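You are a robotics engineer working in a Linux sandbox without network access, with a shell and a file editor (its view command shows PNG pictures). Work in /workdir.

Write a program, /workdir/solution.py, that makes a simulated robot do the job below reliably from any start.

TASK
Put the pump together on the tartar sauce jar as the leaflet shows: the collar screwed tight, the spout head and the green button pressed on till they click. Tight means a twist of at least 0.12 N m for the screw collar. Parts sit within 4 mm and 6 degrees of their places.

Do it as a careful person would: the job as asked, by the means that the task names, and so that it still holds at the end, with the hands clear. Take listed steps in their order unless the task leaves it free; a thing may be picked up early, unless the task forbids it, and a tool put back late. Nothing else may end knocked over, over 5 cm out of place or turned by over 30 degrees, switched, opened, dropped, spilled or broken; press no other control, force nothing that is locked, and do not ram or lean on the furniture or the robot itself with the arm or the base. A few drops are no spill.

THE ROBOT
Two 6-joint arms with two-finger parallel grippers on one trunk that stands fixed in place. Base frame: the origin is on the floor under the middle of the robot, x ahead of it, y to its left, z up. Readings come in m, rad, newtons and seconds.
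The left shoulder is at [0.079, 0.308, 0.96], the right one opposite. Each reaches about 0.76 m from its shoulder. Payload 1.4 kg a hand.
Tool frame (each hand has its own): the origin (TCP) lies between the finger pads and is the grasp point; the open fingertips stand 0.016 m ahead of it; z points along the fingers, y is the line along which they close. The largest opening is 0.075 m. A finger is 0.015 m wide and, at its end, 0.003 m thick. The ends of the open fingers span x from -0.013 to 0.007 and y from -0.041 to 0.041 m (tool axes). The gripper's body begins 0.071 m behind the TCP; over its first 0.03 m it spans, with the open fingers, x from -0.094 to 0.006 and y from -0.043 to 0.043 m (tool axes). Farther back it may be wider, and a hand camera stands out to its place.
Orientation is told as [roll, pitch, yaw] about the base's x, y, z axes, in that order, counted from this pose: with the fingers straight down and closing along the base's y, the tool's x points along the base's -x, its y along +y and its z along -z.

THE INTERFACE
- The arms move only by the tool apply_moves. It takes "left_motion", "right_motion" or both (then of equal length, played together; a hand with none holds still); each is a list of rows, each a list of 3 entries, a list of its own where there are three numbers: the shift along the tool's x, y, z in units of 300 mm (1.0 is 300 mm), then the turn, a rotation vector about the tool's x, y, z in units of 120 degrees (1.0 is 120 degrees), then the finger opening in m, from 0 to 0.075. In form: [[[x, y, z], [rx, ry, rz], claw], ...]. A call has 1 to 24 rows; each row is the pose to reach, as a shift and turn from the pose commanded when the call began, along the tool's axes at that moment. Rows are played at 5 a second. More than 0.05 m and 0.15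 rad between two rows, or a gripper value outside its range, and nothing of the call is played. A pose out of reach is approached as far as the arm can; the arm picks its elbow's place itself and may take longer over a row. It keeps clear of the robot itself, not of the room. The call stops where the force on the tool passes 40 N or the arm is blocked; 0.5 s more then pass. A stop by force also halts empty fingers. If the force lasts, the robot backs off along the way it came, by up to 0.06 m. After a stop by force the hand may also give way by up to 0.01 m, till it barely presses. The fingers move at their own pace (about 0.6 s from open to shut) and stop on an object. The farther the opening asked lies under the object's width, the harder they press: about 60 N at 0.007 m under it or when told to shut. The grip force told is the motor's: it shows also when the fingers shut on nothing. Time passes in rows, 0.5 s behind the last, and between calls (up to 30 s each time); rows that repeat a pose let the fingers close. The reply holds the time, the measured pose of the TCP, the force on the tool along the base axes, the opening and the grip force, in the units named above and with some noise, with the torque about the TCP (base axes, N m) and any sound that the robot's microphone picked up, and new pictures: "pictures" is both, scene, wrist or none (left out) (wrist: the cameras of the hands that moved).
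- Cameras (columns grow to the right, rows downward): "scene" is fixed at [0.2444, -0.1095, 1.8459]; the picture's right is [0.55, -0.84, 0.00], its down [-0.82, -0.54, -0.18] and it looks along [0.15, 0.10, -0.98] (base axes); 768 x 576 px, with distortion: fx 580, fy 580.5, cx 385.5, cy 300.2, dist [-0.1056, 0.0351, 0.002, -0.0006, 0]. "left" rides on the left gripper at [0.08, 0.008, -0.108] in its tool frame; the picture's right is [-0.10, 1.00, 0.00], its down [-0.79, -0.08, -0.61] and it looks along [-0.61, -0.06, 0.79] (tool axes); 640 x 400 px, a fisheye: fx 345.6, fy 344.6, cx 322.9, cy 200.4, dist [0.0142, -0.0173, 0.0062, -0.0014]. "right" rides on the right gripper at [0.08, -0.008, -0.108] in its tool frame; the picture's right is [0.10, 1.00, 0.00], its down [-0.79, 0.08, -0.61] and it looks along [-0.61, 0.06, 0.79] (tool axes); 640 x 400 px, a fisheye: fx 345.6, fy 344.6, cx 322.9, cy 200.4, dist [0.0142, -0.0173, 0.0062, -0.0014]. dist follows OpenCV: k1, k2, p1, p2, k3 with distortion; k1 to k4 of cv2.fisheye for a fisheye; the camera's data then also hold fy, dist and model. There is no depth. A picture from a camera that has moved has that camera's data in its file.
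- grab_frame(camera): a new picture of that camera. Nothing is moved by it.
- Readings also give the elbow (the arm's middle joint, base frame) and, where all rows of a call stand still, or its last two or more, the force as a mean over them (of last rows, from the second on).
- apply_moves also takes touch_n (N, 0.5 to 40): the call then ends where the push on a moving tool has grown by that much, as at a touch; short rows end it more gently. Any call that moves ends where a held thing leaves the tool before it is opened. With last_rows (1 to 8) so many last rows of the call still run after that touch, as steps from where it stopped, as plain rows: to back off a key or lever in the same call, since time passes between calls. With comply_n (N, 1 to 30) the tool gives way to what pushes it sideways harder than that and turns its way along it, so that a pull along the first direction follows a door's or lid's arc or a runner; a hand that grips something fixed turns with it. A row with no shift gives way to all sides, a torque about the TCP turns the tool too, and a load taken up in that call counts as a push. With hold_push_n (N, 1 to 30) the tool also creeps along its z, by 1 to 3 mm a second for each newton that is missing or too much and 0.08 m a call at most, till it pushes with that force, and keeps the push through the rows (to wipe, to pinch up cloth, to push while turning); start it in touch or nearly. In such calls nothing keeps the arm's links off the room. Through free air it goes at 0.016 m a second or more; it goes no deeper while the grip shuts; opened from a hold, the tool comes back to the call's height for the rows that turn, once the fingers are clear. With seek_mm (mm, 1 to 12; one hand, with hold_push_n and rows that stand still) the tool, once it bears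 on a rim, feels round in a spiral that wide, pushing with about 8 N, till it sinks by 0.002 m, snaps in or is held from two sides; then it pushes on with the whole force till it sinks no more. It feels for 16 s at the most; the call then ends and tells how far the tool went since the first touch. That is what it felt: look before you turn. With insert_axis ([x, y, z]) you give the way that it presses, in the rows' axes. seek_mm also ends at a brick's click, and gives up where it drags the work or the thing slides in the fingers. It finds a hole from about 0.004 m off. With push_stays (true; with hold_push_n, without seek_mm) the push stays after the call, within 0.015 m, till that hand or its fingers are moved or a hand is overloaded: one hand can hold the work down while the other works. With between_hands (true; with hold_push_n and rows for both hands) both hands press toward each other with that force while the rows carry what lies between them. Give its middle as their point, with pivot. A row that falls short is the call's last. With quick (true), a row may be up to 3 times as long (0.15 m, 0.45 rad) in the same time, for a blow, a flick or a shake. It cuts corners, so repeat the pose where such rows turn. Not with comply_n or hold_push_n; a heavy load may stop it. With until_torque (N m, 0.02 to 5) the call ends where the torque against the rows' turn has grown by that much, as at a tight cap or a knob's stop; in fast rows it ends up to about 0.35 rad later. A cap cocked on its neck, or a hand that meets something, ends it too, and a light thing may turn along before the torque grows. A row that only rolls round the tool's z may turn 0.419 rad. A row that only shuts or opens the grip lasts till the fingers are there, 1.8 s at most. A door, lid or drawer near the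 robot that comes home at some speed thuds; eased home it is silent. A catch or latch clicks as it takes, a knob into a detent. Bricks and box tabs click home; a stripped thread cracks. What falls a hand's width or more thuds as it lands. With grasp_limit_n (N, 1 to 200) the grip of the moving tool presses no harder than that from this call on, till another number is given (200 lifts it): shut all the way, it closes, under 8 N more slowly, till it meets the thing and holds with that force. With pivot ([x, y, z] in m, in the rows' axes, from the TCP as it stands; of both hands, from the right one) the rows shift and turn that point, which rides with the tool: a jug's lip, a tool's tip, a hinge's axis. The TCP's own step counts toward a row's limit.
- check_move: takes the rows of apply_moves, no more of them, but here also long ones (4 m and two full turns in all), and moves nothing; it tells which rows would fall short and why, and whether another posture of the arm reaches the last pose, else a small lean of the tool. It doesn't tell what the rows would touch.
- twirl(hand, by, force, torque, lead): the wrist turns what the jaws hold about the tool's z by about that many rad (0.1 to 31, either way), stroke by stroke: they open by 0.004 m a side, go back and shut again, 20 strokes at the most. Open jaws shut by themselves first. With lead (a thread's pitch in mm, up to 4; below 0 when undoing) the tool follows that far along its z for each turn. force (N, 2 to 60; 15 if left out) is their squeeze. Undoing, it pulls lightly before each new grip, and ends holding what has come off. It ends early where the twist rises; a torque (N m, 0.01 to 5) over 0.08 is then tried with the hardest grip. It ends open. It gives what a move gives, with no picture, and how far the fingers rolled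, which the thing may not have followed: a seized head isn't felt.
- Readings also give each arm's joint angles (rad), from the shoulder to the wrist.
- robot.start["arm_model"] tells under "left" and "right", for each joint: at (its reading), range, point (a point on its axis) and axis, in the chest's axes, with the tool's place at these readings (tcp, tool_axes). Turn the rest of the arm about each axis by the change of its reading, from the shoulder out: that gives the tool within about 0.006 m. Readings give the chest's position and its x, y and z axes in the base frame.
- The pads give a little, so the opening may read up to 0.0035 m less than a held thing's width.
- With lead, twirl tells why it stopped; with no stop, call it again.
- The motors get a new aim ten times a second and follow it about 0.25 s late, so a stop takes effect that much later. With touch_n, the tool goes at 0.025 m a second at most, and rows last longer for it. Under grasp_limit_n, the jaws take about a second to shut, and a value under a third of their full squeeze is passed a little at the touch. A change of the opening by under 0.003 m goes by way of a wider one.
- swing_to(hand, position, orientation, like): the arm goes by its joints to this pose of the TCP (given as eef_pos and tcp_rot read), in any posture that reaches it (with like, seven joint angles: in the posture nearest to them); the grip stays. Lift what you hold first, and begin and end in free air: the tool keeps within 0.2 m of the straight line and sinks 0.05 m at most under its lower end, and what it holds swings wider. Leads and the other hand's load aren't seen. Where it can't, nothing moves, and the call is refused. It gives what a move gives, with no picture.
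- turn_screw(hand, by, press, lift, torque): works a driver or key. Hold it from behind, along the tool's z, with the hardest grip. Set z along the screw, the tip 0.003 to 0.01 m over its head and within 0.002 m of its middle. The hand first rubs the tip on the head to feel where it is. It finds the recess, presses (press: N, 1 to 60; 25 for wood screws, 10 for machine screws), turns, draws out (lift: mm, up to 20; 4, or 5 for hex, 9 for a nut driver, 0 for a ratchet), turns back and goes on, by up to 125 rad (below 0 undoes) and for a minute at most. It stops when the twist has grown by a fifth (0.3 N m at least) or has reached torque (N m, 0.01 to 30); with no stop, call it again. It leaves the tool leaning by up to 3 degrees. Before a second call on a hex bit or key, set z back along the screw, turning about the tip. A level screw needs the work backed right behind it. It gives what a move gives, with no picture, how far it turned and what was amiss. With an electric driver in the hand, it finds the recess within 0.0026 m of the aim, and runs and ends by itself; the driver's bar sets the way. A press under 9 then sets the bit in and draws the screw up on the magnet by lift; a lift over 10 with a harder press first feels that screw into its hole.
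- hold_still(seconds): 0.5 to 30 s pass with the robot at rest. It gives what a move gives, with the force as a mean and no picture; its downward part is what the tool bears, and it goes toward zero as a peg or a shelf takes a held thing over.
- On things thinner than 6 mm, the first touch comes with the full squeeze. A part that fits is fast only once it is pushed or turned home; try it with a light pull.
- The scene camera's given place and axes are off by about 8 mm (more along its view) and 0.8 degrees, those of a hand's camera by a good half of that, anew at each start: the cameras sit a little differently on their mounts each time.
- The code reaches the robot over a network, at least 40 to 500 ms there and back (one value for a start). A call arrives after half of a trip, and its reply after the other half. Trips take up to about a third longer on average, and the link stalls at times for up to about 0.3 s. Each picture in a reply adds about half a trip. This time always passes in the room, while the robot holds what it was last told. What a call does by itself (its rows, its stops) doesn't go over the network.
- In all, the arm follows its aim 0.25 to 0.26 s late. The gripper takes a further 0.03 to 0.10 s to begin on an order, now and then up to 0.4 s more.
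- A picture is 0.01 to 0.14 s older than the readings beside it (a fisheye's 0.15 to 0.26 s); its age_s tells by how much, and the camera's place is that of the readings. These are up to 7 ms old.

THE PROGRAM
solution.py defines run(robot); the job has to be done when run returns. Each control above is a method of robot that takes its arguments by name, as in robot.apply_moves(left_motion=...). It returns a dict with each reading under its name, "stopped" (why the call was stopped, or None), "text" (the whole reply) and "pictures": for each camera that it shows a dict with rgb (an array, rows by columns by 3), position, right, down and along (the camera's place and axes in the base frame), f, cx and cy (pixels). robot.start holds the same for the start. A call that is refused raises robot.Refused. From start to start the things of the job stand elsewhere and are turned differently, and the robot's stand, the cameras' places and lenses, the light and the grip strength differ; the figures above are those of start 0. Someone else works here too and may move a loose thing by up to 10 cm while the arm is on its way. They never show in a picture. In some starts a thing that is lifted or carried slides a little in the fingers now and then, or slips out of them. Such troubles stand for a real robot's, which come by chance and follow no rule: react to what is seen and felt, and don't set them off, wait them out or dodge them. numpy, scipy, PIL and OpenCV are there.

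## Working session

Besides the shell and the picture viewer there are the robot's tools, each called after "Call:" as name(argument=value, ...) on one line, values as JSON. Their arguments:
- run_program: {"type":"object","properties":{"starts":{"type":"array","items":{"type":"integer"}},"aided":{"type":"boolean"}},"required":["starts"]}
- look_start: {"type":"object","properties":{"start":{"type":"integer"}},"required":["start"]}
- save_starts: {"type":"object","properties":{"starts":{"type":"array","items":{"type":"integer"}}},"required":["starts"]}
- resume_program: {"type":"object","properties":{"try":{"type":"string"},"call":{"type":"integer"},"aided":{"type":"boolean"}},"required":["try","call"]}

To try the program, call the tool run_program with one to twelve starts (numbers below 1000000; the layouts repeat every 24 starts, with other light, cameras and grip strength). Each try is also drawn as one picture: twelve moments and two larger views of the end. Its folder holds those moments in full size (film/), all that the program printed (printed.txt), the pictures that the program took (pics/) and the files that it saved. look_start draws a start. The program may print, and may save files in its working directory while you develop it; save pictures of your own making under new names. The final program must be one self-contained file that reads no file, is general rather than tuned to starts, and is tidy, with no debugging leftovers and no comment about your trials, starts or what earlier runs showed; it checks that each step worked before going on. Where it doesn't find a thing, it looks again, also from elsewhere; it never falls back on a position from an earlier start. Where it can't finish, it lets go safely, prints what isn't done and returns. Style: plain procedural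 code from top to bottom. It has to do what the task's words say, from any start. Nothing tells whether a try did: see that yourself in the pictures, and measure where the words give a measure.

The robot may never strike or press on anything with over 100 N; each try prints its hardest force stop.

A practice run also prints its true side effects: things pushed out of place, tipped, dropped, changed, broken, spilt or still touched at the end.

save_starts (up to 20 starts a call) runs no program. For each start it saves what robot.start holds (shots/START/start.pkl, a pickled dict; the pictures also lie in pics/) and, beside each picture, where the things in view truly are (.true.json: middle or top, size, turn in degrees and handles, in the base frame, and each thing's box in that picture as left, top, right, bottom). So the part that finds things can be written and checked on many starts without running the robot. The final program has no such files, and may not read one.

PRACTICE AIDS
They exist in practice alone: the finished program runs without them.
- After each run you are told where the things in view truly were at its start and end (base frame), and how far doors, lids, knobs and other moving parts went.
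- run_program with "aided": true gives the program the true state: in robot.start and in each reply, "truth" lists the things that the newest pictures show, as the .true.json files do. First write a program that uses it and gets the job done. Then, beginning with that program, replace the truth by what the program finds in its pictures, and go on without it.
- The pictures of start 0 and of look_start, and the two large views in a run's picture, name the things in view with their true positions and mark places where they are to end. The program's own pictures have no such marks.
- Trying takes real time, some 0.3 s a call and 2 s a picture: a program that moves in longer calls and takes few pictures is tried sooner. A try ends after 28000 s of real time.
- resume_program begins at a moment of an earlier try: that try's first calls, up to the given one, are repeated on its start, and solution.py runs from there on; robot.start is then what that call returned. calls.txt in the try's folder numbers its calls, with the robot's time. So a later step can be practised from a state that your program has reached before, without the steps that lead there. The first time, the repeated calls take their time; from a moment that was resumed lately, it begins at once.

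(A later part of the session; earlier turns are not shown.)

```bash
cd /workdir; grep -v nudge runs/019_start38/notes.txt | cut -c1-220 | head -300
```

```text
fingers left [ 2.77  3.71  2.82  0.26 -0.67 -1.72] px 0.0962
fingers right [-3.47 -0.1   5.84 -2.65 -0.58 -1.23] px 0.1008
find pump board [(np.float32(0.54), np.float64(0.18), 0), (np.float32(0.52), np.float64(0.16), 0), (np.float32(0.42), np.float64(0.06), 0), (np.float32(0.42), np.float64(0.09), 0), (np.float32(0.54), np.float64(0.41), 0)
find spout board [(np.float32(0.52), np.float64(0.38), 0), (np.float32(0.38), np.float64(0.1), 0), (np.float32(0.38), np.float64(0.12), 0), (np.float32(0.52), np.float64(0.28), 0), (np.float32(0.38), np.float64(0.1), 0),
find spout board [(np.float32(0.54), np.float64(0.24), 0), (np.float32(0.52), np.float64(0.38), 0), (np.float32(0.42), np.float64(0.08), 0), (np.float32(0.42), np.float64(0.12), 0), (np.float32(0.54), np.float64(0.23), 0
find pump board [(np.float32(0.54), np.float64(0.18), 0), (np.float32(0.42), np.float64(0.06), 0), (np.float32(0.42), np.float64(0.09), 0), (np.float32(0.41), np.float64(0.12), 0), (np.float32(0.54), np.float64(0.41), 0)
find jar [(np.float32(0.79), np.float64(0.31), 0)] [361.42 -92.59 741.23]
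find lid [(np.float32(1.2), np.float64(0.48), 0)] [488.84 136.21 748.56]
find ring [(np.float32(0.45), np.float64(0.57), 0), (np.float32(0.37), np.float64(0.54), 0)] [ 469.27 -369.5   748.32]
find ring [(np.float32(0.37), np.float64(0.54), 0)] [ 477.29 -433.28  748.4 ]
find button [(np.float32(0.41), np.float64(0.61), 0)] [ 448.52 -238.67  748.5 ]
find spout [(np.float32(0.39), np.float64(0.31), 0), (np.float32(0.33), np.float64(0.11), 2)] [ 336.09 -504.83  741.74]
find spring [(np.float32(0.33), np.float64(0.44), 0)] [307.57  81.97 748.22]
find barrel [(np.float32(1.19), np.float64(0.44), 0)] [303.07 155.03 748.84]
find plunger [(0.4, np.float64(0.5), 0), (np.float32(0.3), np.float64(0.11), 20)] [ 519.35 -265.94  747.67]
find collar [(np.float32(1.05), np.float64(0.59), 0)] [ 370.23 -388.17  748.83]
find ball [(np.float32(0.6), np.float32(0.42), 0)] [ 611.5  -120.85  740.08]
CHECKPOINT survey call 12 t 37.0 cpu 54.909
jar goal [ 0.36 -0.09  0.74] from [ 0.36 -0.09  0.74] 0.0 0.3659 0.4949
CHECKPOINT jar call 12 t 37.0 cpu 55.4491
grip lid [1.3  1.79] [315.  23.]
FETCH lid 1.2988 left shift inf
travel left 0 spare 0.01 ends [35. 35.] rows 7
  look left 0 ties 70 [-0.16 -0.04  0.34  3.13 -3.7  -2.52] t 70.6
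sight lid left score 0.4478 127 moved [ 0.59 -0.53 -0.02 -1.   -0.58  0.24] view [-0.09  0.08  0.81 -0.19 -0.39 -0.01] []
   truth [('lid', [0.488, 0.143, 0.765], [0.748, 0.783], 0, 7.0)]
  settled 1 [ 0.48  0.99  1.21 -1.12  3.25  4.16]
reached lid [-0.5  -0.98 -0.22  1.12 -3.25 -4.16] F [-0.1 -0.5  1.5]
gripped lid 0.0413 [-0.42 -0.62 -0.42  3.25 -4.91  0.27] F [-0.5 -0.8  3.3]
CHECKPOINT lid_taken call 19 t 80.7 cpu 56.9057
travel left 3 spare 0.002 ends [35.   21.87] rows 18
watch right 0.4 0.5 0.34 4.9629
travel right 2 spare 0.0017 ends [35. 35.] rows 15
  look left 1 ties 47 [ 2.41  2.21 -0.28  8.01 -1.94  3.95] t 90.7
  look right 2 ties 19 [ 2.24 -0.24  0.85 -3.07 -4.97  1.59] t 90.7
measure lid 0.42/258 [ 2.59  3.16 -1.23 12.21 -4.21 -0.83] jar 0.49/149 [ 0.3   0.42 -0.01 -0.43  0.76 -2.56] left 0.00/0 [-0.85 -0.41  0.1   1.09 -1.51  0.09] right 0.00/0 [-0.48  1.8  -0.24 -3.73 -4.53  0.27]
   truth [('jar', [0.363, -0.088, 0.802], [0.74, 0.865], 0, 33.0), ('lid', [0.361, -0.086, 0.894], [0.873, 0.914], 2, -57.0), ('barrel', [0.301, 0.158, 0.815], [0.748, 0.882], 0, 170.0), ('plunger', [0.525, -0.26, 0.8], 
line up lid 0 [  2.22  -3.71  -7.2  -43.39 -13.89  -2.39] height 12.7341
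  settled 7 [ 0.48  0.61  0.84  7.87  0.15 -3.6 ]
  look left 3 ties 35 [-0.28  0.55 -0.    0.05  0.09 -2.82] t 103.6
  look right 4 ties 31 [-0.63  0.74 -0.42  4.61  1.34 -2.64] t 103.6
measure lid 0.43/255 [-0.53 -0.63 -0.21  6.62  2.68 -9.86] jar 0.44/149 [-0.1   0.23 -0.01 -0.06 -0.02  0.02] left 0.00/0 [ 0.11 -0.63  0.07 -0.35 -0.    0.5 ] right 0.00/0 [ 0.34 -0.34  0.1  -1.02 -1.17 -1.56]
   truth [('jar', [0.363, -0.088, 0.802], [0.74, 0.865], 0, 33.0), ('lid', [0.362, -0.09, 0.885], [0.867, 0.904], 1, -57.0), ('barrel', [0.301, 0.158, 0.815], [0.748, 0.882], 0, 170.0), ('plunger', [0.525, -0.26, 0.8], [
line up lid 1 [ 0.99  1.58  0.03  2.98 -1.15  6.38] height 4.4905
  settled 4 [ 0.59 -0.3  -0.24 -3.21 -0.03  7.93]
  look left 5 ties 33 [-0.41 -0.52 -0.07  1.66  1.   -2.97] t 110.2
  look right 6 ties 31 [ 0.01 -0.17 -1.11  0.45  0.85  0.81] t 110.2
measure lid 0.43/257 [-1.06 -0.63 -0.3   2.68  1.53 -1.13] jar 0.48/150 [ 0.03  0.11 -0.01 -0.03  0.04 -0.37] left 0.00/0 [-0.24 -0.35 -0.05  0.01 -0.25  0.43] right 0.00/0 [ 0.23 -0.14  0.22 -0.3  -1.25 -0.77]
   truth [('jar', [0.363, -0.088, 0.802], [0.74, 0.865], 0, 33.0), ('lid', [0.362, -0.089, 0.886], [0.868, 0.904], 1, -58.0), ('barrel', [0.301, 0.158, 0.815], [0.748, 0.882], 0, 170.0), ('plunger', [0.525, -0.26, 0.8], 
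line up lid 2 [ 1.54  0.53  0.03 -3.33 -0.01  9.84] height 4.4853
  settled 1 [ 0.72 -0.13 -0.06 -6.69  0.39  9.51]
  look left 7 ties 33 [ 0.22 -0.15  0.41  1.11 -2.34 -0.54] t 113.4
  look right 8 ties 24 [ 0.07  0.15 -0.37  2.03  1.4   0.56] t 113.4
measure lid 0.43/255 [-0.02  0.23  0.16 -4.3  -0.32  6.43] jar 0.46/152 [ 0.02  0.07 -0.   -0.01  0.05 -0.24] left 0.00/0 [-0.3  -0.19 -0.3   0.6  -0.57 -0.01] right 0.00/0 [ 0.21 -0.12  0.32 -0.43 -1.56 -0.6 ]
   truth [('jar', [0.363, -0.088, 0.802], [0.74, 0.865], 0, 33.0), ('lid', [0.363, -0.088, 0.886], [0.867, 0.905], 1, -57.0), ('barrel', [0.301, 0.158, 0.815], [0.748, 0.882], 0, 170.0), ('plunger', [0.525, -0.26, 0.8], 
line up lid 3 [ 0.42 -0.68  0.03 -4.68  2.69  1.97] height 4.8195
dipped lid [-1.37  0.81 -6.04 11.98  2.77 -1.4 ] F [-3.1  2.  -0.1]
CHECKPOINT lid_entered call 40 t 116.2 cpu 61.5804
touched lid [-1.15  0.93  1.57 12.31  4.77 -2.12] F [-1.4  1.4  1.2]
  look left 9 ties 48 [ 0.4  -0.81  0.18  1.48 -1.88  1.67] t 122.9
  look right 10 ties 26 [-0.17 -0.05 -0.03  0.15  1.83  0.26] t 122.9
measure lid 0.50/260 [-0.01  0.61  1.03 -0.6   7.15 -8.84] jar 0.46/65 [ 0.17 -0.23  0.01  0.09  0.16  0.92] left 0.00/0 [-0.18  0.27 -0.07  0.35 -0.37 -0.36] right 0.00/0 [ 0.06 -0.32 -0.03 -0.62  0.13 -1.22]
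   truth [('jar', [0.363, -0.088, 0.802], [0.74, 0.865], 0, 33.0), ('lid', [0.362, -0.087, 0.875], [0.858, 0.893], 0, -58.0), ('barrel', [0.301, 0.158, 0.815], [0.748, 0.882], 0, 170.0), ('plunger', [0.525, -0.26, 0.8], 
SEAT lid 0.4975 [-0.18  0.84  1.03 -0.61  7.15 -9.76] height 118.5331
CHECKPOINT lid_done call 44 t 122.9 cpu 63.2078
grip barrel [0.9  1.13] [ 0. 36.]
FETCH barrel 0.8982 left shift inf
travel left 0 spare 0.01 ends [35. 35.] rows 17
  look left 11 ties 49 [ 0.52 -0.96  0.93 -0.03 -2.1   0.15] t 130.8
sight barrel left score 0.3095 88 moved [-0.58  0.5  -0.   -0.19 -0.12  0.  ] view [ 0.09 -0.08  0.06 -0.09 -0.2  -0.09] []
   truth [('barrel', [0.301, 0.158, 0.815], [0.748, 0.882], 0, 170.0)]
  settled 3 [ 0.07  0.19 -1.39 15.8  15.92  7.48]
reached barrel [ -0.18  -0.03   2.27 -15.8  -15.92  -7.48] F [-0.5  0.4  1.1]
gripped barrel 0.0303 [ -0.37  -0.19   1.66 -14.12 -15.18  -7.77] F [-1.   0.4  1.3]
CHECKPOINT barrel_taken call 53 t 143.8 cpu 65.1436
travel left 1 spare 0.002 ends [35.   26.87] rows 15
watch right 0.4 0.35 0.28 3.0382
travel right 0 spare 0.01 ends [35. 35.] rows 3
  look left 12 ties 30 [ 0.41 -0.22 -0.06  4.56 -0.48  1.69] t 150.8
  look right 13 ties 18 [ 0.29 -0.04  0.69 -1.17 -6.02  1.55] t 150.8
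measure barrel 0.39/205 [  2.49  -0.59  -2.66  10.85 -10.41   0.25] jar 0.44/30 [-0.03  0.06  0.2  -0.03  0.23  0.01] lid 0.51/141 [-0.19  0.15 -0.17 -0.22 -1.17  1.72] left 0.00/0 [ 0.01 -0.13 -0.27  0.41  0.41 -0.14] r
   truth [('jar', [0.363, -0.088, 0.802], [0.74, 0.865], 0, 33.0), ('lid', [0.362, -0.087, 0.875], [0.858, 0.893], 0, -58.0), ('barrel', [0.365, -0.089, 0.984], [0.917, 1.052], 2, 107.0), ('plunger', [0.525, -0.26, 0.8],
line up barrel 0 [ -4.81  -0.1  -18.08 -16.47   5.62  -0.07] height 23.69
  settled 7 [ 0.9   1.68  0.59  6.51 -0.99 -5.23]
  look left 14 ties 25 [ 0.3   0.1   0.13  1.32 -2.86 -0.23] t 164.2
  look right 15 ties 23 [-0.03  0.68  0.13  2.27 -0.    3.01] t 164.2
measure barrel 0.35/212 [ 0.74  0.86 -0.17  5.17 -2.8   0.31] jar 0.43/22 [-0.06  0.06 -0.   -0.01 -0.01 -0.02] lid 0.48/139 [ 0.03  0.09  0.01 -0.04 -0.02  0.15] left 0.00/0 [ 0.02 -0.04 -0.17  0.17  0.08 -0.03] right 0
   truth [('jar', [0.363, -0.088, 0.802], [0.74, 0.865], 0, 33.0), ('lid', [0.362, -0.087, 0.875], [0.858, 0.893], 0, -58.0), ('barrel', [0.361, -0.088, 0.965], [0.898, 1.033], 1, 108.0), ('plunger', [0.525, -0.26, 0.8],
line up barrel 1 [-0.18  0.21  0.09  0.19  2.88 -0.05] height 4.8252
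dipped barrel [-0.72  0.65 -9.44 16.1   8.79  2.7 ] F [-1.1  1.6 -0.3]
CHECKPOINT barrel_entered call 67 t 167.5 cpu 68.5433
  lowered barrel 111.2352 [-0.69 -0.23 -1.64  3.73  0.8   0.08] F [ 3.3 -3.5  1.8] [  1.16 -24.86   8.53 -17.29 -13.67   2.06]
  lowered barrel 104.5932 [  1.53  -3.68  10.44 -16.15 -11.34  -4.71] F [ 2.1 -1.7  4.2] [ -3.98 -13.34  27.32 -26.49  -6.4   -7.68]
  look left 16 ties 40 [-0.24 -0.13  0.01  0.28 -2.13 -4.07] t 171.6
  look right 17 ties 24 [ 0.09  0.08 -0.3   0.89  0.97  2.51] t 171.6
measure barrel 0.36/239 [-1.48  2.29 -0.   19.26  4.82 -1.03] jar 0.44/23 [-0.05  0.02  0.    0.01 -0.    0.01] lid 0.48/139 [ 0.04  0.07  0.    0.   -0.08  0.13] left 0.00/0 [-0.05 -0.1  -0.08 -0.1   0.39 -0.23] right 0
   truth [('jar', [0.363, -0.088, 0.802], [0.74, 0.865], 0, 33.0), ('lid', [0.362, -0.087, 0.875], [0.858, 0.893], 0, -57.0), ('barrel', [0.361, -0.089, 0.94], [0.873, 1.007], 1, 107.0), ('plunger', [0.525, -0.26, 0.8], 
  lowered barrel 99.9407 [-0.3  -1.87 -0.15 -0.28 -8.49 -5.98] F [-3.6  2.6 -3.6] [ -8.9   10.74 -29.18  15.46 -16.45   9.96]
  lowered barrel 105.7908 [-1.35 -1.06  0.84  2.63 -2.46 -3.59] F [ 0.7 -0.8  1.5] [ -9.55   9.52  14.16 -22.16 -16.79   7.25]
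  lowered barrel 101.6282 [  0.65  -5.88  13.08 -27.29  -9.06 -12.41] F [ 1.2 -2.   3.2] [ -2.89  -7.49  29.58 -26.74   1.24  -5.75]
  look left 18 ties 27 [ 0.09 -0.21  0.12  0.   -2.5  -0.69] t 178.2
  look right 19 ties 16 [-0.03  0.38  0.01  1.66 -0.31  1.65] t 178.2
measure barrel 0.37/236 [-1.35  4.49  0.1  35.2  10.72 -0.38] jar 0.43/23 [-0.03  0.01 -0.    0.   -0.    0.02] lid 0.49/133 [ 0.04  0.    0.01 -0.02 -0.05  0.07] left 0.00/0 [-0.04 -0.03 -0.11  0.11  0.24 -0.11] right 0
   truth [('jar', [0.363, -0.088, 0.802], [0.74, 0.865], 0, 33.0), ('lid', [0.362, -0.087, 0.875], [0.858, 0.893], 0, -57.0), ('barrel', [0.361, -0.09, 0.94], [0.873, 1.007], 1, 107.0), ('plunger', [0.525, -0.26, 0.8], [
  lowered barrel 99.8088 [-0.96 -1.57 -5.76  3.76  3.01 -4.65] F [ 2.3 -4.1  2.1] [ -8.33 -30.96  20.59  23.02   8.42   8.51]
  lowered barrel 100.0535 [-0.23 -2.21  4.94 -9.12 -4.18 -4.42] F [ 2.8 -3.6  3.2] [ -6.09 -20.63  17.18 -22.3   -9.36 -10.14]
  lowered barrel 99.9982 [  5.39 -15.34  15.15 -45.88 -18.45  -5.55] F [1.5 0.  5. ] [ 0.83 12.96 42.8  -4.11 22.3   0.29]
  look left 20 ties 27 [ 0.12 -0.29  0.08 -0.01 -0.13  1.44] t 184.6
  look right 21 ties 25 [-0.16  0.03  0.02  0.14  0.17  0.54] t 184.6
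measure barrel 0.23/242 [-2.72  7.96 -0.35 59.09 21.79  0.13] jar 0.44/23 [-0.05  0.04  0.    0.01 -0.    0.05] lid 0.48/117 [ 0.02 -0.02  0.   -0.01 -0.07  0.11] left 0.00/0 [-0.04  0.   -0.06 -0.01  0.02 -0.06] right 0
   truth [('jar', [0.363, -0.088, 0.802], [0.74, 0.865], 0, 33.0), ('lid', [0.362, -0.087, 0.875], [0.858, 0.893], 0, -57.0), ('barrel', [0.362, -0.093, 0.941], [0.873, 1.009], 4, 106.0), ('plunger', [0.525, -0.26, 0.8],
  lowered barrel 99.7926 [ 2.85 -4.98 -0.07 -9.27 -9.57 -2.69] F [ 2.2 -4.5  0.3] [ -7.81 -27.36  12.12  -1.85 -11.18   0.31]
  lowered barrel 105.7266 [ 2.28 -4.67  1.3  -9.59 -8.36 -4.42] F [ 3.  -3.8  1.5] [ -7.04 -28.12  15.31  11.92   8.99   1.05]
  lowered barrel 102.0267 [  2.53  -4.74  11.87 -21.46 -16.33  -2.43] F [ 1.8 -3.   2.4] [ -5.86 -10.45  24.65 -12.    -8.12  -0.28]
  look left 22 ties 23 [-0.13 -0.02  0.   -0.08  0.19 -0.45] t 191.6
  look right 23 ties 26 [-0.    0.06  0.04  0.06 -0.84  0.27] t 191.6
measure barrel 0.34/233 [-2.84  6.62  0.68 49.31 21.89  0.4 ] jar 0.42/23 [-0.02 -0.04  0.    0.01  0.    0.06] lid 0.49/127 [-0.02  0.12  0.   -0.03 -0.07  0.06] left 0.00/0 [ 0.01 -0.14 -0.05  0.05  0.22 -0.09] right 0
   truth [('jar', [0.363, -0.088, 0.802], [0.74, 0.865], 0, 33.0), ('lid', [0.362, -0.087, 0.875], [0.858, 0.893], 0, -57.0), ('barrel', [0.361, -0.088, 0.94], [0.872, 1.008], 2, 106.0), ('plunger', [0.525, -0.26, 0.8], 
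  lowered barrel 99.5812 [-0.86  0.92 -1.76  8.83  2.59 -0.  ] F [ 3.  -3.4  1.2] [ -7.43 -32.46  20.07 -21.17 -14.53   7.72]
  lowered barrel 103.8186 [-0.3  -0.36  1.53 -2.37 -4.12 -5.67] F [ 2.3 -3.   1.2] [  1.86 -24.46  14.58 -16.02  -8.7   -5.36]
  lowered barrel 100.3482 [  4.9  -15.44  14.77 -45.56 -20.02  -6.93] F [ 0.6 -0.7  5.5] [-7.56 14.52 35.92  8.05 20.17 -1.06]
  look left 24 ties 0 [-0.    0.01  0.   -0.   -0.02 -0.  ] t 198.0
  look right 25 ties 26 [-0.16  0.28 -0.11  1.02  1.55  1.52] t 198.0
measure barrel 0.26/236 [-2.63  7.74 -0.12 62.69 19.03 -0.26] jar 0.43/23 [-0.04  0.01 -0.    0.   -0.   -0.03] lid 0.48/111 [-0.03  0.06  0.01 -0.03 -0.07  0.16] left 0.00/0 [ 0.24 -0.52 -0.09 -1.93  0.97  0.23] right 0
   truth [('jar', [0.363, -0.088, 0.802], [0.74, 0.865], 0, 33.0), ('lid', [0.362, -0.087, 0.875], [0.858, 0.893], 0, -57.0), ('barrel', [0.363, -0.093, 0.941], [0.872, 1.009], 4, 106.0), ('plunger', [0.525, -0.26, 0.8],
  lowered barrel 100.0362 [  2.16  -4.44   2.02  -8.17 -10.11  -2.46] F [ 2.3 -3.4  2.2] [ -8.4  -28.81  18.67  -4.2  -11.26   6.49]
  lowered barrel 108.0593 [  1.77  -4.19   3.99  -9.22 -11.07  -5.42] F [ 1.8 -2.7  0.6] [ -8.25 -26.15  23.19   1.41  -8.77  -4.35]
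  lowered barrel 107.0466 [  2.12  -7.66   6.69 -22.14 -12.25   0.27] F [-0.1 -0.8  3.9] [-8.48 14.56 22.59  8.58  7.18 -0.9 ]
  lowered barrel 98.7379 [  2.52  -7.19   6.76 -16.69  -8.55   0.59] F [-2.7  2.7 -1.8] [ -7.8    9.3   -8.02  18.44  -9.18 -10.27]
SETBACK the barrel doesn't slide down
travel left 7 spare 0.0074 ends [20.81 35.  ] rows 17
  look left 26 ties 56 [ 0.79 -0.82  0.25 -1.3  -2.72 -1.56] t 217.9
sight barrel left score 0.383 104 moved [-4.35 -0.35  1.43  4.71 48.61 -0.43] view [-0.06  0.19 -0.06  0.14  0.01  0.25] []
   truth [('barrel', [0.41, 0.093, 0.85], [0.781, 0.918], 5, 165.0)]
  settled 2 [ 2.34 -0.45  0.07  6.94  2.29  9.77]
set down barrel [ -1.49  -0.62  -0.52  -9.64  -6.83 -11.77] [0.2 0.  0.9]
grip barrel [0.89 0.56] [90. 30.]
FETCH barrel 0.565 right shift inf
travel left 0 spare 0.009 ends [35. 35.] rows 18
travel right 0 spare 0.01 ends [35. 35.] rows 11
  look right 27 ties 62 [ 0.62 -0.87 -0.82 -8.98 -2.61  2.06] t 237.4
sight barrel right score 0.3453 91 moved [-2.97 -0.4   0.    0.53  1.02 -0.  ] view [ 0.46  0.07 -0.12 -0.27 -1.34 -0.62] []
   truth [('barrel', [0.418, 0.09, 0.815], [0.748, 0.882], 0, 165.0)]
  settled 2 [-0.36  1.06  1.23 -5.35  4.51  5.72]
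reached barrel [ 0.29 -1.1  -0.27  5.35 -4.51 -5.72] F [4.5 3.8 0.6]
gripped barrel 0.0303 [-0.74 -0.13  0.03  7.79 -3.3  -1.96] F [ 3.5  2.4 -0.1]
< truncated lines 147-153 >
...0.61 -0.06 -0.    0.01  0.15 -0.18] lid 0.35/145 [-0.49  0.02 -0.03 -0.81 -0.11  0.83] right 0.00/0 [-0.18 -0.13 -0.05 -0.23  0.73 -0.1 ] left 0
   truth [('jar', [0.363, -0.088, 0.802], [0.74, 0.865], 0, 33.0), ('lid', [0.362, -0.087, 0.875], [0.858, 0.893], 0, -57.0), ('barrel', [0.363, -0.086, 0.982], [0.914, 1.05], 1, 89.0), ('plunger', [0.525, -0.26, 0.8], [
line up barrel 0 [ -2.22  -1.13 -16.61  -4.5    3.15   0.1 ] height 22.2294
  settled 1 [ -0.5   -0.62   0.62 -10.9    3.39  29.26]
  look right 30 ties 106 [-0.25 -0.41 -0.12 -0.76 -1.6  -2.82] t 265.0
  look left 31 ties 0 [-0.01 -0.01 -0.01  0.02 -0.03 -0.04] t 265.0
measure barrel 0.33/195 [ 0.39 -0.79 -0.14 -0.88 -2.68 -0.23] jar 0.39/19 [ 0.  0. -0. -0.  0.  0.] lid 0.35/150 [-0.01  0.    0.01 -0.04 -0.01  0.05] right 0.00/0 [ 0.03  0.07 -0.1   0.07  0.17  0.08] left 0.00/0 [ 0.01
   truth [('jar', [0.363, -0.088, 0.802], [0.74, 0.865], 0, 33.0), ('lid', [0.362, -0.087, 0.875], [0.858, 0.893], 0, -57.0), ('barrel', [0.362, -0.088, 0.965], [0.897, 1.033], 2, 87.0), ('plunger', [0.525, -0.26, 0.8], 
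line up barrel 1 [ -1.02   0.09   0.1  -11.41   9.99   0.2 ] height 4.8992
dipped barrel [ -1.28  -1.74 -13.71 -14.28  20.99  -1.06] F [-0.6 -0.3  1.3]
CHECKPOINT barrel_entered call 118 t 267.9 cpu 78.7427
  lowered barrel 106.9636 [ 0.89 -0.44  0.06 -1.44  2.04 -3.56] F [2.  2.7 2.1] [  2.66 -24.92  16.06 -19.31  11.32   3.18]
  lowered barrel 102.019 [ 0.54 -0.22 -0.51 -0.5   2.5  -0.2 ] F [3.2 1.2 1. ] [  2.74 -25.33  15.65 -17.59  -9.87  -8.6 ]
  lowered barrel 86.5127 [ 0.12  0.02 -0.93  1.77  2.11  1.85] F [2.4 2.1 1. ] [  2.92 -23.16  11.53 -13.06  14.66   9.57]
  lowered barrel 70.5827 [-0.53 -0.39  0.53  1.99  0.84  2.22] F [-0.3 -1.   0.2] [  2.36  16.01  10.68 -14.85  14.92  10.98]
  lowered barrel 56.1153 [-0.9  -0.25  0.22  2.01  0.78  2.64] F [0.3 0.4 0.5] [  1.76  18.05   7.55 -13.44  14.66  11.22]
  lowered barrel 41.3349 [0.4  0.43 0.1  2.03 0.79 2.26] F [-0.9 -0.7  0.3] [  2.31  14.34  10.94 -12.49  14.89  11.75]
  lowered barrel 26.4348 [-0.6   0.07  0.55  1.97 -1.39  1.35] F [-0.5  0.6  0.9] [  0.81  19.24   6.21 -11.46  12.2    9.  ]
  lowered barrel 11.9881 [-0.47 -0.3   0.31  0.02  1.95  0.27] F [-0.1  0.9 -0.2] [  1.72  16.39   9.75 -15.04  -8.71   9.25]
touched barrel [-0.74  0.89  2.22 -0.06  0.86  1.91] F [-2.8 -0.7  5.6]
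  look right 32 ties 85 [-0.17 -0.07 -0.44  0.47 -1.42  3.46] t 287.9
  look left 33 ties 0 [-0.05 -0.07 -0.    0.05 -0.03  0.14] t 287.9
measure barrel 0.27/164 [-0.08  0.53  2.39 -1.88  0.84 -0.  ] jar 0.38/19 [ 0.17 -0.09 -0.    0.01  0.1  -0.3 ] lid 0.41/188 [-0.01 -0.12 -0.07 -0.17 -0.8   1.89] right 0.00/0 [-0.14  0.03  0.01 -0.42  0.56 -0.1 ] left 0
   truth [('jar', [0.363, -0.088, 0.802], [0.74, 0.865], 0, 33.0), ('lid', [0.362, -0.087, 0.875], [0.858, 0.893], 0, -57.0), ('barrel', [0.362, -0.087, 0.842], [0.775, 0.909], 0, 88.0), ('plunger', [0.525, -0.26, 0.8], 
SEAT barrel 0.2683 [-0.07  0.65  2.39 -1.88  0.84 -0.  ] height 34.3877
CHECKPOINT barrel_done call 130 t 287.9 cpu 79.9741
grip ball [ inf 1.22] [345.  30.]
FETCH ball 1.2176 right shift inf
travel right 4 spare 0.0 ends [35.   18.19] rows 13
  look right 34 ties 71 [-0.88 -0.41  1.59  0.57 -3.23  0.06] t 294.4
sight ball right score 0.2675 20 moved [ 0.58  0.77  0.   -0.01  0.09  0.  ] view [-0.01 -0.02 -0.02 -0.01  0.01 -0.02] []
   truth [('ball', [0.615, -0.113, 0.747], [0.74, 0.754], 0, 131.0)]
  settled 1 [  0.95  -0.14   0.57 -10.35  -7.75   1.07]
reached ball [ 0.03  1.18 -0.95 14.25  3.15  2.96] F [-0.8 -1.3  2.5]
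gripped ball 0.0126 [-0.79 -1.65 -1.37 -2.51  6.16  6.82] F [-1.9 -2.3  2.2]
CHECKPOINT ball_taken call 138 t 305.7 cpu 81.1964
travel right 87 spare 0.002 ends [20.74 21.4 ] rows 24
watch left -1.4 0.2 0.28 2.7476
  look right 35 ties 70 [-0.28 -0.17  0.28 -0.22 -1.9   0.13] t 317.9
  look left 36 ties 0 [-0.01 -0.02  0.01  0.02 -0.    0.03] t 317.9
measure ball 0.22/22 [0. 0. 0. 0. 0. 0.] jar 0.42/20 [ 0.27 -0.22 -0.    0.04  0.12 -0.27] lid 0.43/194 [ 0.31 -0.14  0.52  0.03 -0.87  2.94] barrel 0.27/162 [ 0.16 -0.14  0.42  1.68  1.19 -0.  ] right 0.00/0 [ 0.26  0.0
   truth [('jar', [0.363, -0.088, 0.802], [0.74, 0.865], 0, 33.0), ('lid', [0.362, -0.087, 0.875], [0.858, 0.893], 0, -57.0), ('barrel', [0.362, -0.087, 0.842], [0.775, 0.909], 0, 88.0), ('ball', [0.362, -0.088, 0.936], 
line up ball 0 [ -0.69   1.07 -15.77  14.41 -14.57   0.01] height 21.3464
  settled 1 [  0.73  -0.03   1.04 -10.47  -0.56  16.38]
  look right 37 ties 50 [ 0.55 -0.17 -0.43 -3.37 -0.72 -1.1 ] t 322.7
  look left 38 ties 0 [ 0.    0.01 -0.01 -0.01 -0.01 -0.02] t 322.7
measure ball 0.16/20 [0. 0. 0. 0. 0. 0.] jar 0.45/22 [-0.01  0.    0.   -0.    0.   -0.01] lid 0.42/201 [ 0.03  0.05  0.04 -0.04 -0.05  0.45] barrel 0.25/156 [ 0.01 -0.   -0.    0.12  0.1  -0.  ] right 0.00/0 [ 0.06  0.1
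   truth [('jar', [0.363, -0.088, 0.802], [0.74, 0.865], 0, 33.0), ('lid', [0.362, -0.087, 0.875], [0.858, 0.893], 0, -57.0), ('barrel', [0.362, -0.087, 0.842], [0.775, 0.909], 0, 88.0), ('ball', [0.362, -0.087, 0.919], 
line up ball 1 [  0.69   0.02   0.06 -13.97   2.01  -0.22] height 4.4329
CHECKPOINT ball_entered call 144 t 322.7 cpu 88.0043
touched ball [-1.13  0.14 -4.03  4.91  7.28 -1.01] F [ 0.4 -0.3  1.7]
  look right 39 ties 82 [ 0.08 -0.4  -0.86  1.42  2.76 -0.96] t 334.7
  look left 40 ties 0 [-0.02 -0.02 -0.02  0.01 -0.01  0.03] t 334.7
   truth [('ball', [0.362, -0.087, 0.83], [0.818, 0.841], 67, 147.0)]
CHECKPOINT ball_done call 148 t 334.7 cpu 88.8395
grip spring [1.37 1.27] [180.   8.]
FETCH spring 1.2668 right shift inf
travel left 0 spare 0.01 ends [35. 35.] rows 20
travel right 2 spare 0.01 ends [35. 35.] rows 10
  look right 41 ties 36 [  0.2   -1.44  -1.59 -10.21   1.69  -4.68] t 345.8
sight spring right score 0.4558 49 moved [1.29 0.91 0.02 0.6  0.68 0.  ] view [ 0.86 -0.15 -2.15  1.77 -2.09  1.35] [('pump board', 0.39, 176), ('jar', 0.48, 98), ('lid', 0.33, 80), ('barrel', 0.37, 59)]
   truth [('spring', [0.307, 0.086, 0.783], [0.748, 0.818], 0, 110.0)]
  settled 3 [-0.07  1.5   2.21 -2.36 -0.43  2.31]
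reached spring [ 0.08 -1.52 -1.21  2.36  0.43 -2.31] F [ 1.9  3.1 -0.7]
gripped spring 0.0209 [-0.6  -2.95 -0.85 -2.46  2.75 -1.02] F [ 3.3  3.9 -0.6]
CHECKPOINT spring_taken call 159 t 359.7 cpu 91.0245
travel right 3 spare 0.002 ends [35.   22.78] rows 12
watch left -1.4 0.2 0.28 2.7351
travel left 0 spare 0.01 ends [35. 35.] rows 20
  look right 42 ties 105 [-0.75 -0.29  0.02 -1.7   0.18 -1.  ] t 369.5
  look left 43 ties 0 [-0.02 -0.03 -0.01  0.03 -0.05 -0.01] t 369.5
measure spring 0.32/79 [0.9  1.1  0.26 7.52 8.81 0.07] jar 0.46/34 [-0.7   0.17 -0.02  0.03 -0.04 -0.69] lid 0.44/204 [ 1.1  -0.25 -0.02 -0.2   0.76 -1.07] barrel 0.38/161 [ 0.26 -0.69 -0.13  5.83  1.83  0.  ] right 0.00
   truth [('jar', [0.363, -0.088, 0.802], [0.74, 0.865], 0, 33.0), ('lid', [0.364, -0.088, 0.875], [0.858, 0.893], 0, -57.0), ('barrel', [0.364, -0.089, 0.842], [0.775, 0.909], 0, 96.0), ('spring', [0.36, -0.086, 0.971],
line up spring 0 [  1.53  -3.58 -22.6   -1.99 -20.94  -0.06] height 28.1845
  settled 1 [ 0.09 -0.02  0.17 -0.75  9.08 51.58]
  look right 44 ties 85 [ 0.21  0.06 -0.16 -3.31 -1.76 -2.14] t 374.9
  look left 45 ties 0 [ 0.02  0.03 -0.01 -0.01 -0.01 -0.05] t 374.9
measure spring 0.23/81 [-0.69 -0.19 -2.42  1.07 11.77 -0.1 ] jar 0.37/34 [-0.03 -0.03 -0.    0.   -0.01 -0.12] lid 0.42/205 [ 0.05 -0.02 -0.01 -0.03 -0.   -0.14] barrel 0.34/155 [ 0.02 -0.    0.01 -0.02  0.13  0.  ] righ
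   truth [('jar', [0.363, -0.088, 0.802], [0.74, 0.865], 0, 33.0), ('lid', [0.364, -0.088, 0.875], [0.858, 0.893], 0, -57.0), ('barrel', [0.364, -0.089, 0.842], [0.775, 0.909], 0, 96.0), ('spring', [0.361, -0.089, 0.948]
line up spring 1 [ 0.81  0.19  0.67 -3.9   2.59 -0.06] height 2.8845
dipped spring [-1.04 -0.6  -2.47 -1.45  3.47  1.12] F [-3.9 -2.7  6.8]
  look right 46 ties 102 [ 0.11 -0.27  0.35 -0.54 -2.66 -2.41] t 379.3
  look left 47 ties 0 [ 0.01  0.01  0.   -0.01  0.02 -0.03] t 379.3
measure spring 0.25/75 [  1.82  -0.44   1.25  -8.   -34.79   0.05] jar 0.39/37 [-0.01  0.01 -0.    0.    0.   -0.05] lid 0.41/205 [ 0.07 -0.02 -0.02 -0.05  0.03 -0.14] barrel 0.32/146 [-0.01 -0.02  0.    0.19 -0.14  0.  
   truth [('jar', [0.363, -0.088, 0.802], [0.74, 0.865], 0, 33.0), ('lid', [0.364, -0.088, 0.875], [0.858, 0.893], 0, -57.0), ('barrel', [0.364, -0.089, 0.842], [0.775, 0.909], 0, 96.0), ('spring', [0.361, -0.09, 0.944],
  look right 48 ties 104 [ 0.38  0.14 -1.   -0.85  3.32  0.4 ] t 383.4
  look left 49 ties 0 [-0.    0.   -0.01 -0.   -0.02  0.  ] t 383.4
measure spring 0.29/85 [ -1.52  -0.22   3.42 -14.99  18.95   0.59] jar 0.47/40 [-0.38  0.41  0.05  0.11  0.28  0.73] lid 0.42/204 [ 0.37 -0.33 -0.1  -0.15  0.48 -1.45] barrel 0.38/156 [ 0.22 -0.28 -0.09  1.89  1.5  -0.  
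   truth [('jar', [0.363, -0.088, 0.802], [0.74, 0.865], 0, 33.0), ('lid', [0.364, -0.088, 0.875], [0.858, 0.893], 0, -57.0), ('barrel', [0.364, -0.089, 0.842], [0.775, 0.909], 0, 96.0), ('spring', [0.361, -0.086, 0.953]
line up spring 0 [  1.79  -3.06  -6.17  21.89 -26.77  -0.06] height 11.7485
  settled 6 [ -0.15  -0.16  -0.15  38.77 -33.39  15.99]
  look right 50 ties 86 [ 0.02 -0.1  -0.26  1.38  2.22 -0.66] t 392.9
  look left 51 ties 0 [-0.   -0.   -0.    0.   -0.   -0.01] t 392.9
measure spring 0.24/82 [-0.99 -0.16 -2.49 -3.59 28.17 -0.24] jar 0.47/40 [-0.02  0.    0.    0.01  0.01  0.04] lid 0.42/201 [ 0.02 -0.05 -0.01 -0.02  0.05 -0.07] barrel 0.34/153 [-0.01  0.02 -0.01 -0.2  -0.03 -0.  ] righ
   truth [('jar', [0.363, -0.088, 0.802], [0.74, 0.865], 0, 33.0), ('lid', [0.364, -0.088, 0.875], [0.858, 0.893], 0, -57.0), ('barrel', [0.364, -0.089, 0.842], [0.775, 0.909], 0, 96.0), ('spring', [0.363, -0.088, 0.947]
line up spring 1 [  0.59   0.01   0.31  39.07 -57.01  -0.83] height 3.2432
  settled 7 [  0.41   0.75   0.29  40.6  -59.56  34.26]
  look right 52 ties 107 [-0.09 -0.14 -0.19  0.03 -0.55  0.15] t 404.4
  look left 53 ties 0 [-0.01 -0.01 -0.    0.01 -0.01  0.02] t 404.4
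measure spring 0.28/80 [-2.11  0.02 -3.62  2.93 61.93 -1.34] jar 0.48/40 [-0.03  0.03  0.    0.    0.01  0.03] lid 0.43/204 [ 0.01 -0.1  -0.01  0.02  0.01  0.03] barrel 0.35/148 [ 0.02 -0.01  0.    0.03  0.18  0.  ] righ
   truth [('jar', [0.363, -0.088, 0.802], [0.74, 0.865], 0, 33.0), ('lid', [0.364, -0.088, 0.875], [0.858, 0.893], 0, -57.0), ('barrel', [0.364, -0.089, 0.842], [0.775, 0.909], 0, 96.0), ('spring', [0.363, -0.088, 0.947]
line up spring 2 [   2.47    0.75    3.94   36.74 -122.07   -2.39] height -0.3638
  settled 7 [ -0.07  -0.01  -0.98  53.07 -88.33  52.47]
  look right 54 ties 83 [ 0.19 -0.57 -0.11 -0.74  1.22 -1.51] t 414.7
  look left 55 ties 0 [-0.   -0.   -0.   -0.    0.01  0.  ] t 414.7
measure spring 0.20/82 [-0.07 -0.52  1.16 -2.58  2.19 -0.33] jar 0.47/35 [-0.01 -0.01  0.    0.01  0.01 -0.02] lid 0.42/200 [-0.02 -0.07 -0.01  0.04  0.01 -0.14] barrel 0.37/156 [ 0.    0.05  0.   -0.49  0.04  0.  ] righ
   truth [('jar', [0.363, -0.088, 0.802], [0.74, 0.865], 0, 33.0), ('lid', [0.364, -0.088, 0.875], [0.858, 0.893], 0, -57.0), ('barrel', [0.364, -0.089, 0.842], [0.775, 0.909], 0, 96.0), ('spring', [0.365, -0.088, 0.951]
line up spring 3 [  0.     0.52  -0.08  57.45 -93.04  -2.19] height 5.6931
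  settled 2 [ -0.46  -0.16   0.24  54.09 -92.9   20.55]
  look right 56 ties 88 [-0.14 -0.1   0.09  1.68  0.5   0.48] t 419.3
  look left 57 ties 0 [-0.01 -0.01  0.    0.    0.    0.02] t 419.3
measure spring 0.20/79 [-1.2   0.91 -0.63 15.09 27.41 -2.01] jar 0.49/43 [-0.04  0.04  0.    0.    0.01  0.09] lid 0.41/201 [ 0.02 -0.06 -0.01  0.05  0.02 -0.2 ] barrel 0.34/157 [ 0.01 -0.03 -0.    0.18  0.07 -0.  ] righ
   truth [('jar', [0.363, -0.088, 0.802], [0.74, 0.865], 0, 33.0), ('lid', [0.364, -0.088, 0.875], [0.858, 0.893], 0, -57.0), ('barrel', [0.364, -0.089, 0.842], [0.775, 0.909], 0, 96.0), ('spring', [0.365, -0.086, 0.951]
line up spring 4 [   0.68   -1.17    0.1    36.83 -118.98   -2.57] height 4.7483
  settled 2 [  -0.32   -0.4    -0.02   41.85 -114.91    3.13]
  look right 58 ties 99 [ 0.23 -0.44 -0.17 -1.38  0.52  0.  ] t 424.0
  look left 59 ties 0 [-0.01 -0.01 -0.    0.    0.    0.02] t 424.0
measure spring 0.21/83 [  1.25  -1.17   1.74 -21.31 -49.25   2.92] jar 0.49/42 [-0.04  0.06  0.    0.    0.01  0.07] lid 0.42/201 [ 0.02 -0.08 -0.01  0.05  0.03 -0.03] barrel 0.36/157 [ 0.01  0.    0.   -0.04  0.13 -0.  
   truth [('jar', [0.363, -0.088, 0.802], [0.74, 0.865], 0, 33.0), ('lid', [0.364, -0.088, 0.875], [0.858, 0.893], 0, -57.0), ('barrel', [0.364, -0.089, 0.842], [0.775, 0.909], 0, 96.0), ('spring', [0.366, -0.087, 0.951]
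line up spring 5 [ -1.49   0.82  -1.01  64.32 -67.4   -1.32] height 6.6051
  settled 2 [  0.06  -0.28  -0.73  57.77 -73.78 -16.28]
  look right 60 ties 102 [ 0.01 -0.22 -0.42  0.74 -0.13  0.98] t 428.6
  look left 61 ties 0 [-0.02 -0.02 -0.    0.01 -0.01  0.03] t 428.6
measure spring 0.20/80 [-0.58  1.05 -1.36 12.79 21.74 -1.12] jar 0.52/44 [-0.04  0.03  0.    0.    0.01  0.1 ] lid 0.42/204 [ 0.03 -0.04 -0.01  0.06  0.05 -0.17] barrel 0.34/158 [ 0.01 -0.04  0.    0.28  0.09 -0.  ] righ
   truth [('jar', [0.363, -0.088, 0.802], [0.74, 0.865], 0, 33.0), ('lid', [0.364, -0.088, 0.875], [0.858, 0.893], 0, -57.0), ('barrel', [0.364, -0.089, 0.842], [0.775, 0.909], 0, 96.0), ('spring', [0.365, -0.086, 0.951]
line up spring 6 [  0.65  -1.55   0.09  44.43 -94.    -1.95] height 4.9623
dipped spring [ -3.24   1.05 -13.59 -65.84 129.23   7.84] F [-1.6 -2.6 -0.3]
CHECKPOINT spring_entered call 203 t 431.8 cpu 104.8758
  lowered spring 31.996 [-1.77 -0.16 -1.24  0.01  7.5  -5.86] F [4.  2.  0.8] [  2.76 -24.09  14.32 -17.96  12.76   4.81]
  lowered spring 25.7608 [-0.47 -0.5   0.    1.79  3.79  1.24] F [-1.7 -0.6  1.9] [ -0.6   14.82  15.17 -17.83  13.42  -7.96]
  lowered spring 10.764 [-0.13 -0.78  0.17  1.3  -0.35 -0.19] F [0.1 0.5 1.5] [  2.71  17.6   11.19 -14.87  11.2    9.31]
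touched spring [-0.13 -0.78  3.17  1.3  -0.35 -0.19] F [0.1 0.5 1.5]
  look right 62 ties 114 [-0.19 -0.01  0.24  1.89  0.24 -2.91] t 442.8
  look left 63 ties 0 [ 0.01  0.02  0.   -0.01  0.01 -0.04] t 442.8
   truth [('spring', [0.362, -0.09, 0.83], [0.795, 0.865], 0, 110.0)]
CHECKPOINT spring_done call 209 t 442.8 cpu 106.3859
grip plunger [4.71 0.99] [300.  16.]
FETCH plunger 0.9926 right shift inf
travel right 0 spare 0.0077 ends [35.   32.74] rows 9
  look right 64 ties 120 [-0.3   0.59  0.59  4.63 -5.49 -1.23] t 449.1
sight plunger right score 0.3615 64 moved [ 1.18  0.18  0.   -1.08  1.51  0.  ] view [-0.19 -0.03 -0.15  0.51 -0.06 -0.16] []
   truth [('plunger', [0.525, -0.26, 0.8], [0.748, 0.853], 0, -90.0)]
  settled 1 [  0.34   1.26  -0.57 -15.36   8.71  13.1 ]
reached plunger [ -0.39  -1.36   1.59  15.36  -8.71 -13.1 ] F [-0.4  0.1  1.1]
gripped plunger 0.011 [ -0.28  -0.3    1.21  21.47  -7.23 -12.4 ] F [ 1.5 -0.9  3.4]
CHECKPOINT plunger_taken call 216 t 459.6 cpu 108.0954
travel right 3 spare 0.0013 ends [35.   21.89] rows 15
watch left -1.4 0.2 0.28 2.3548
```

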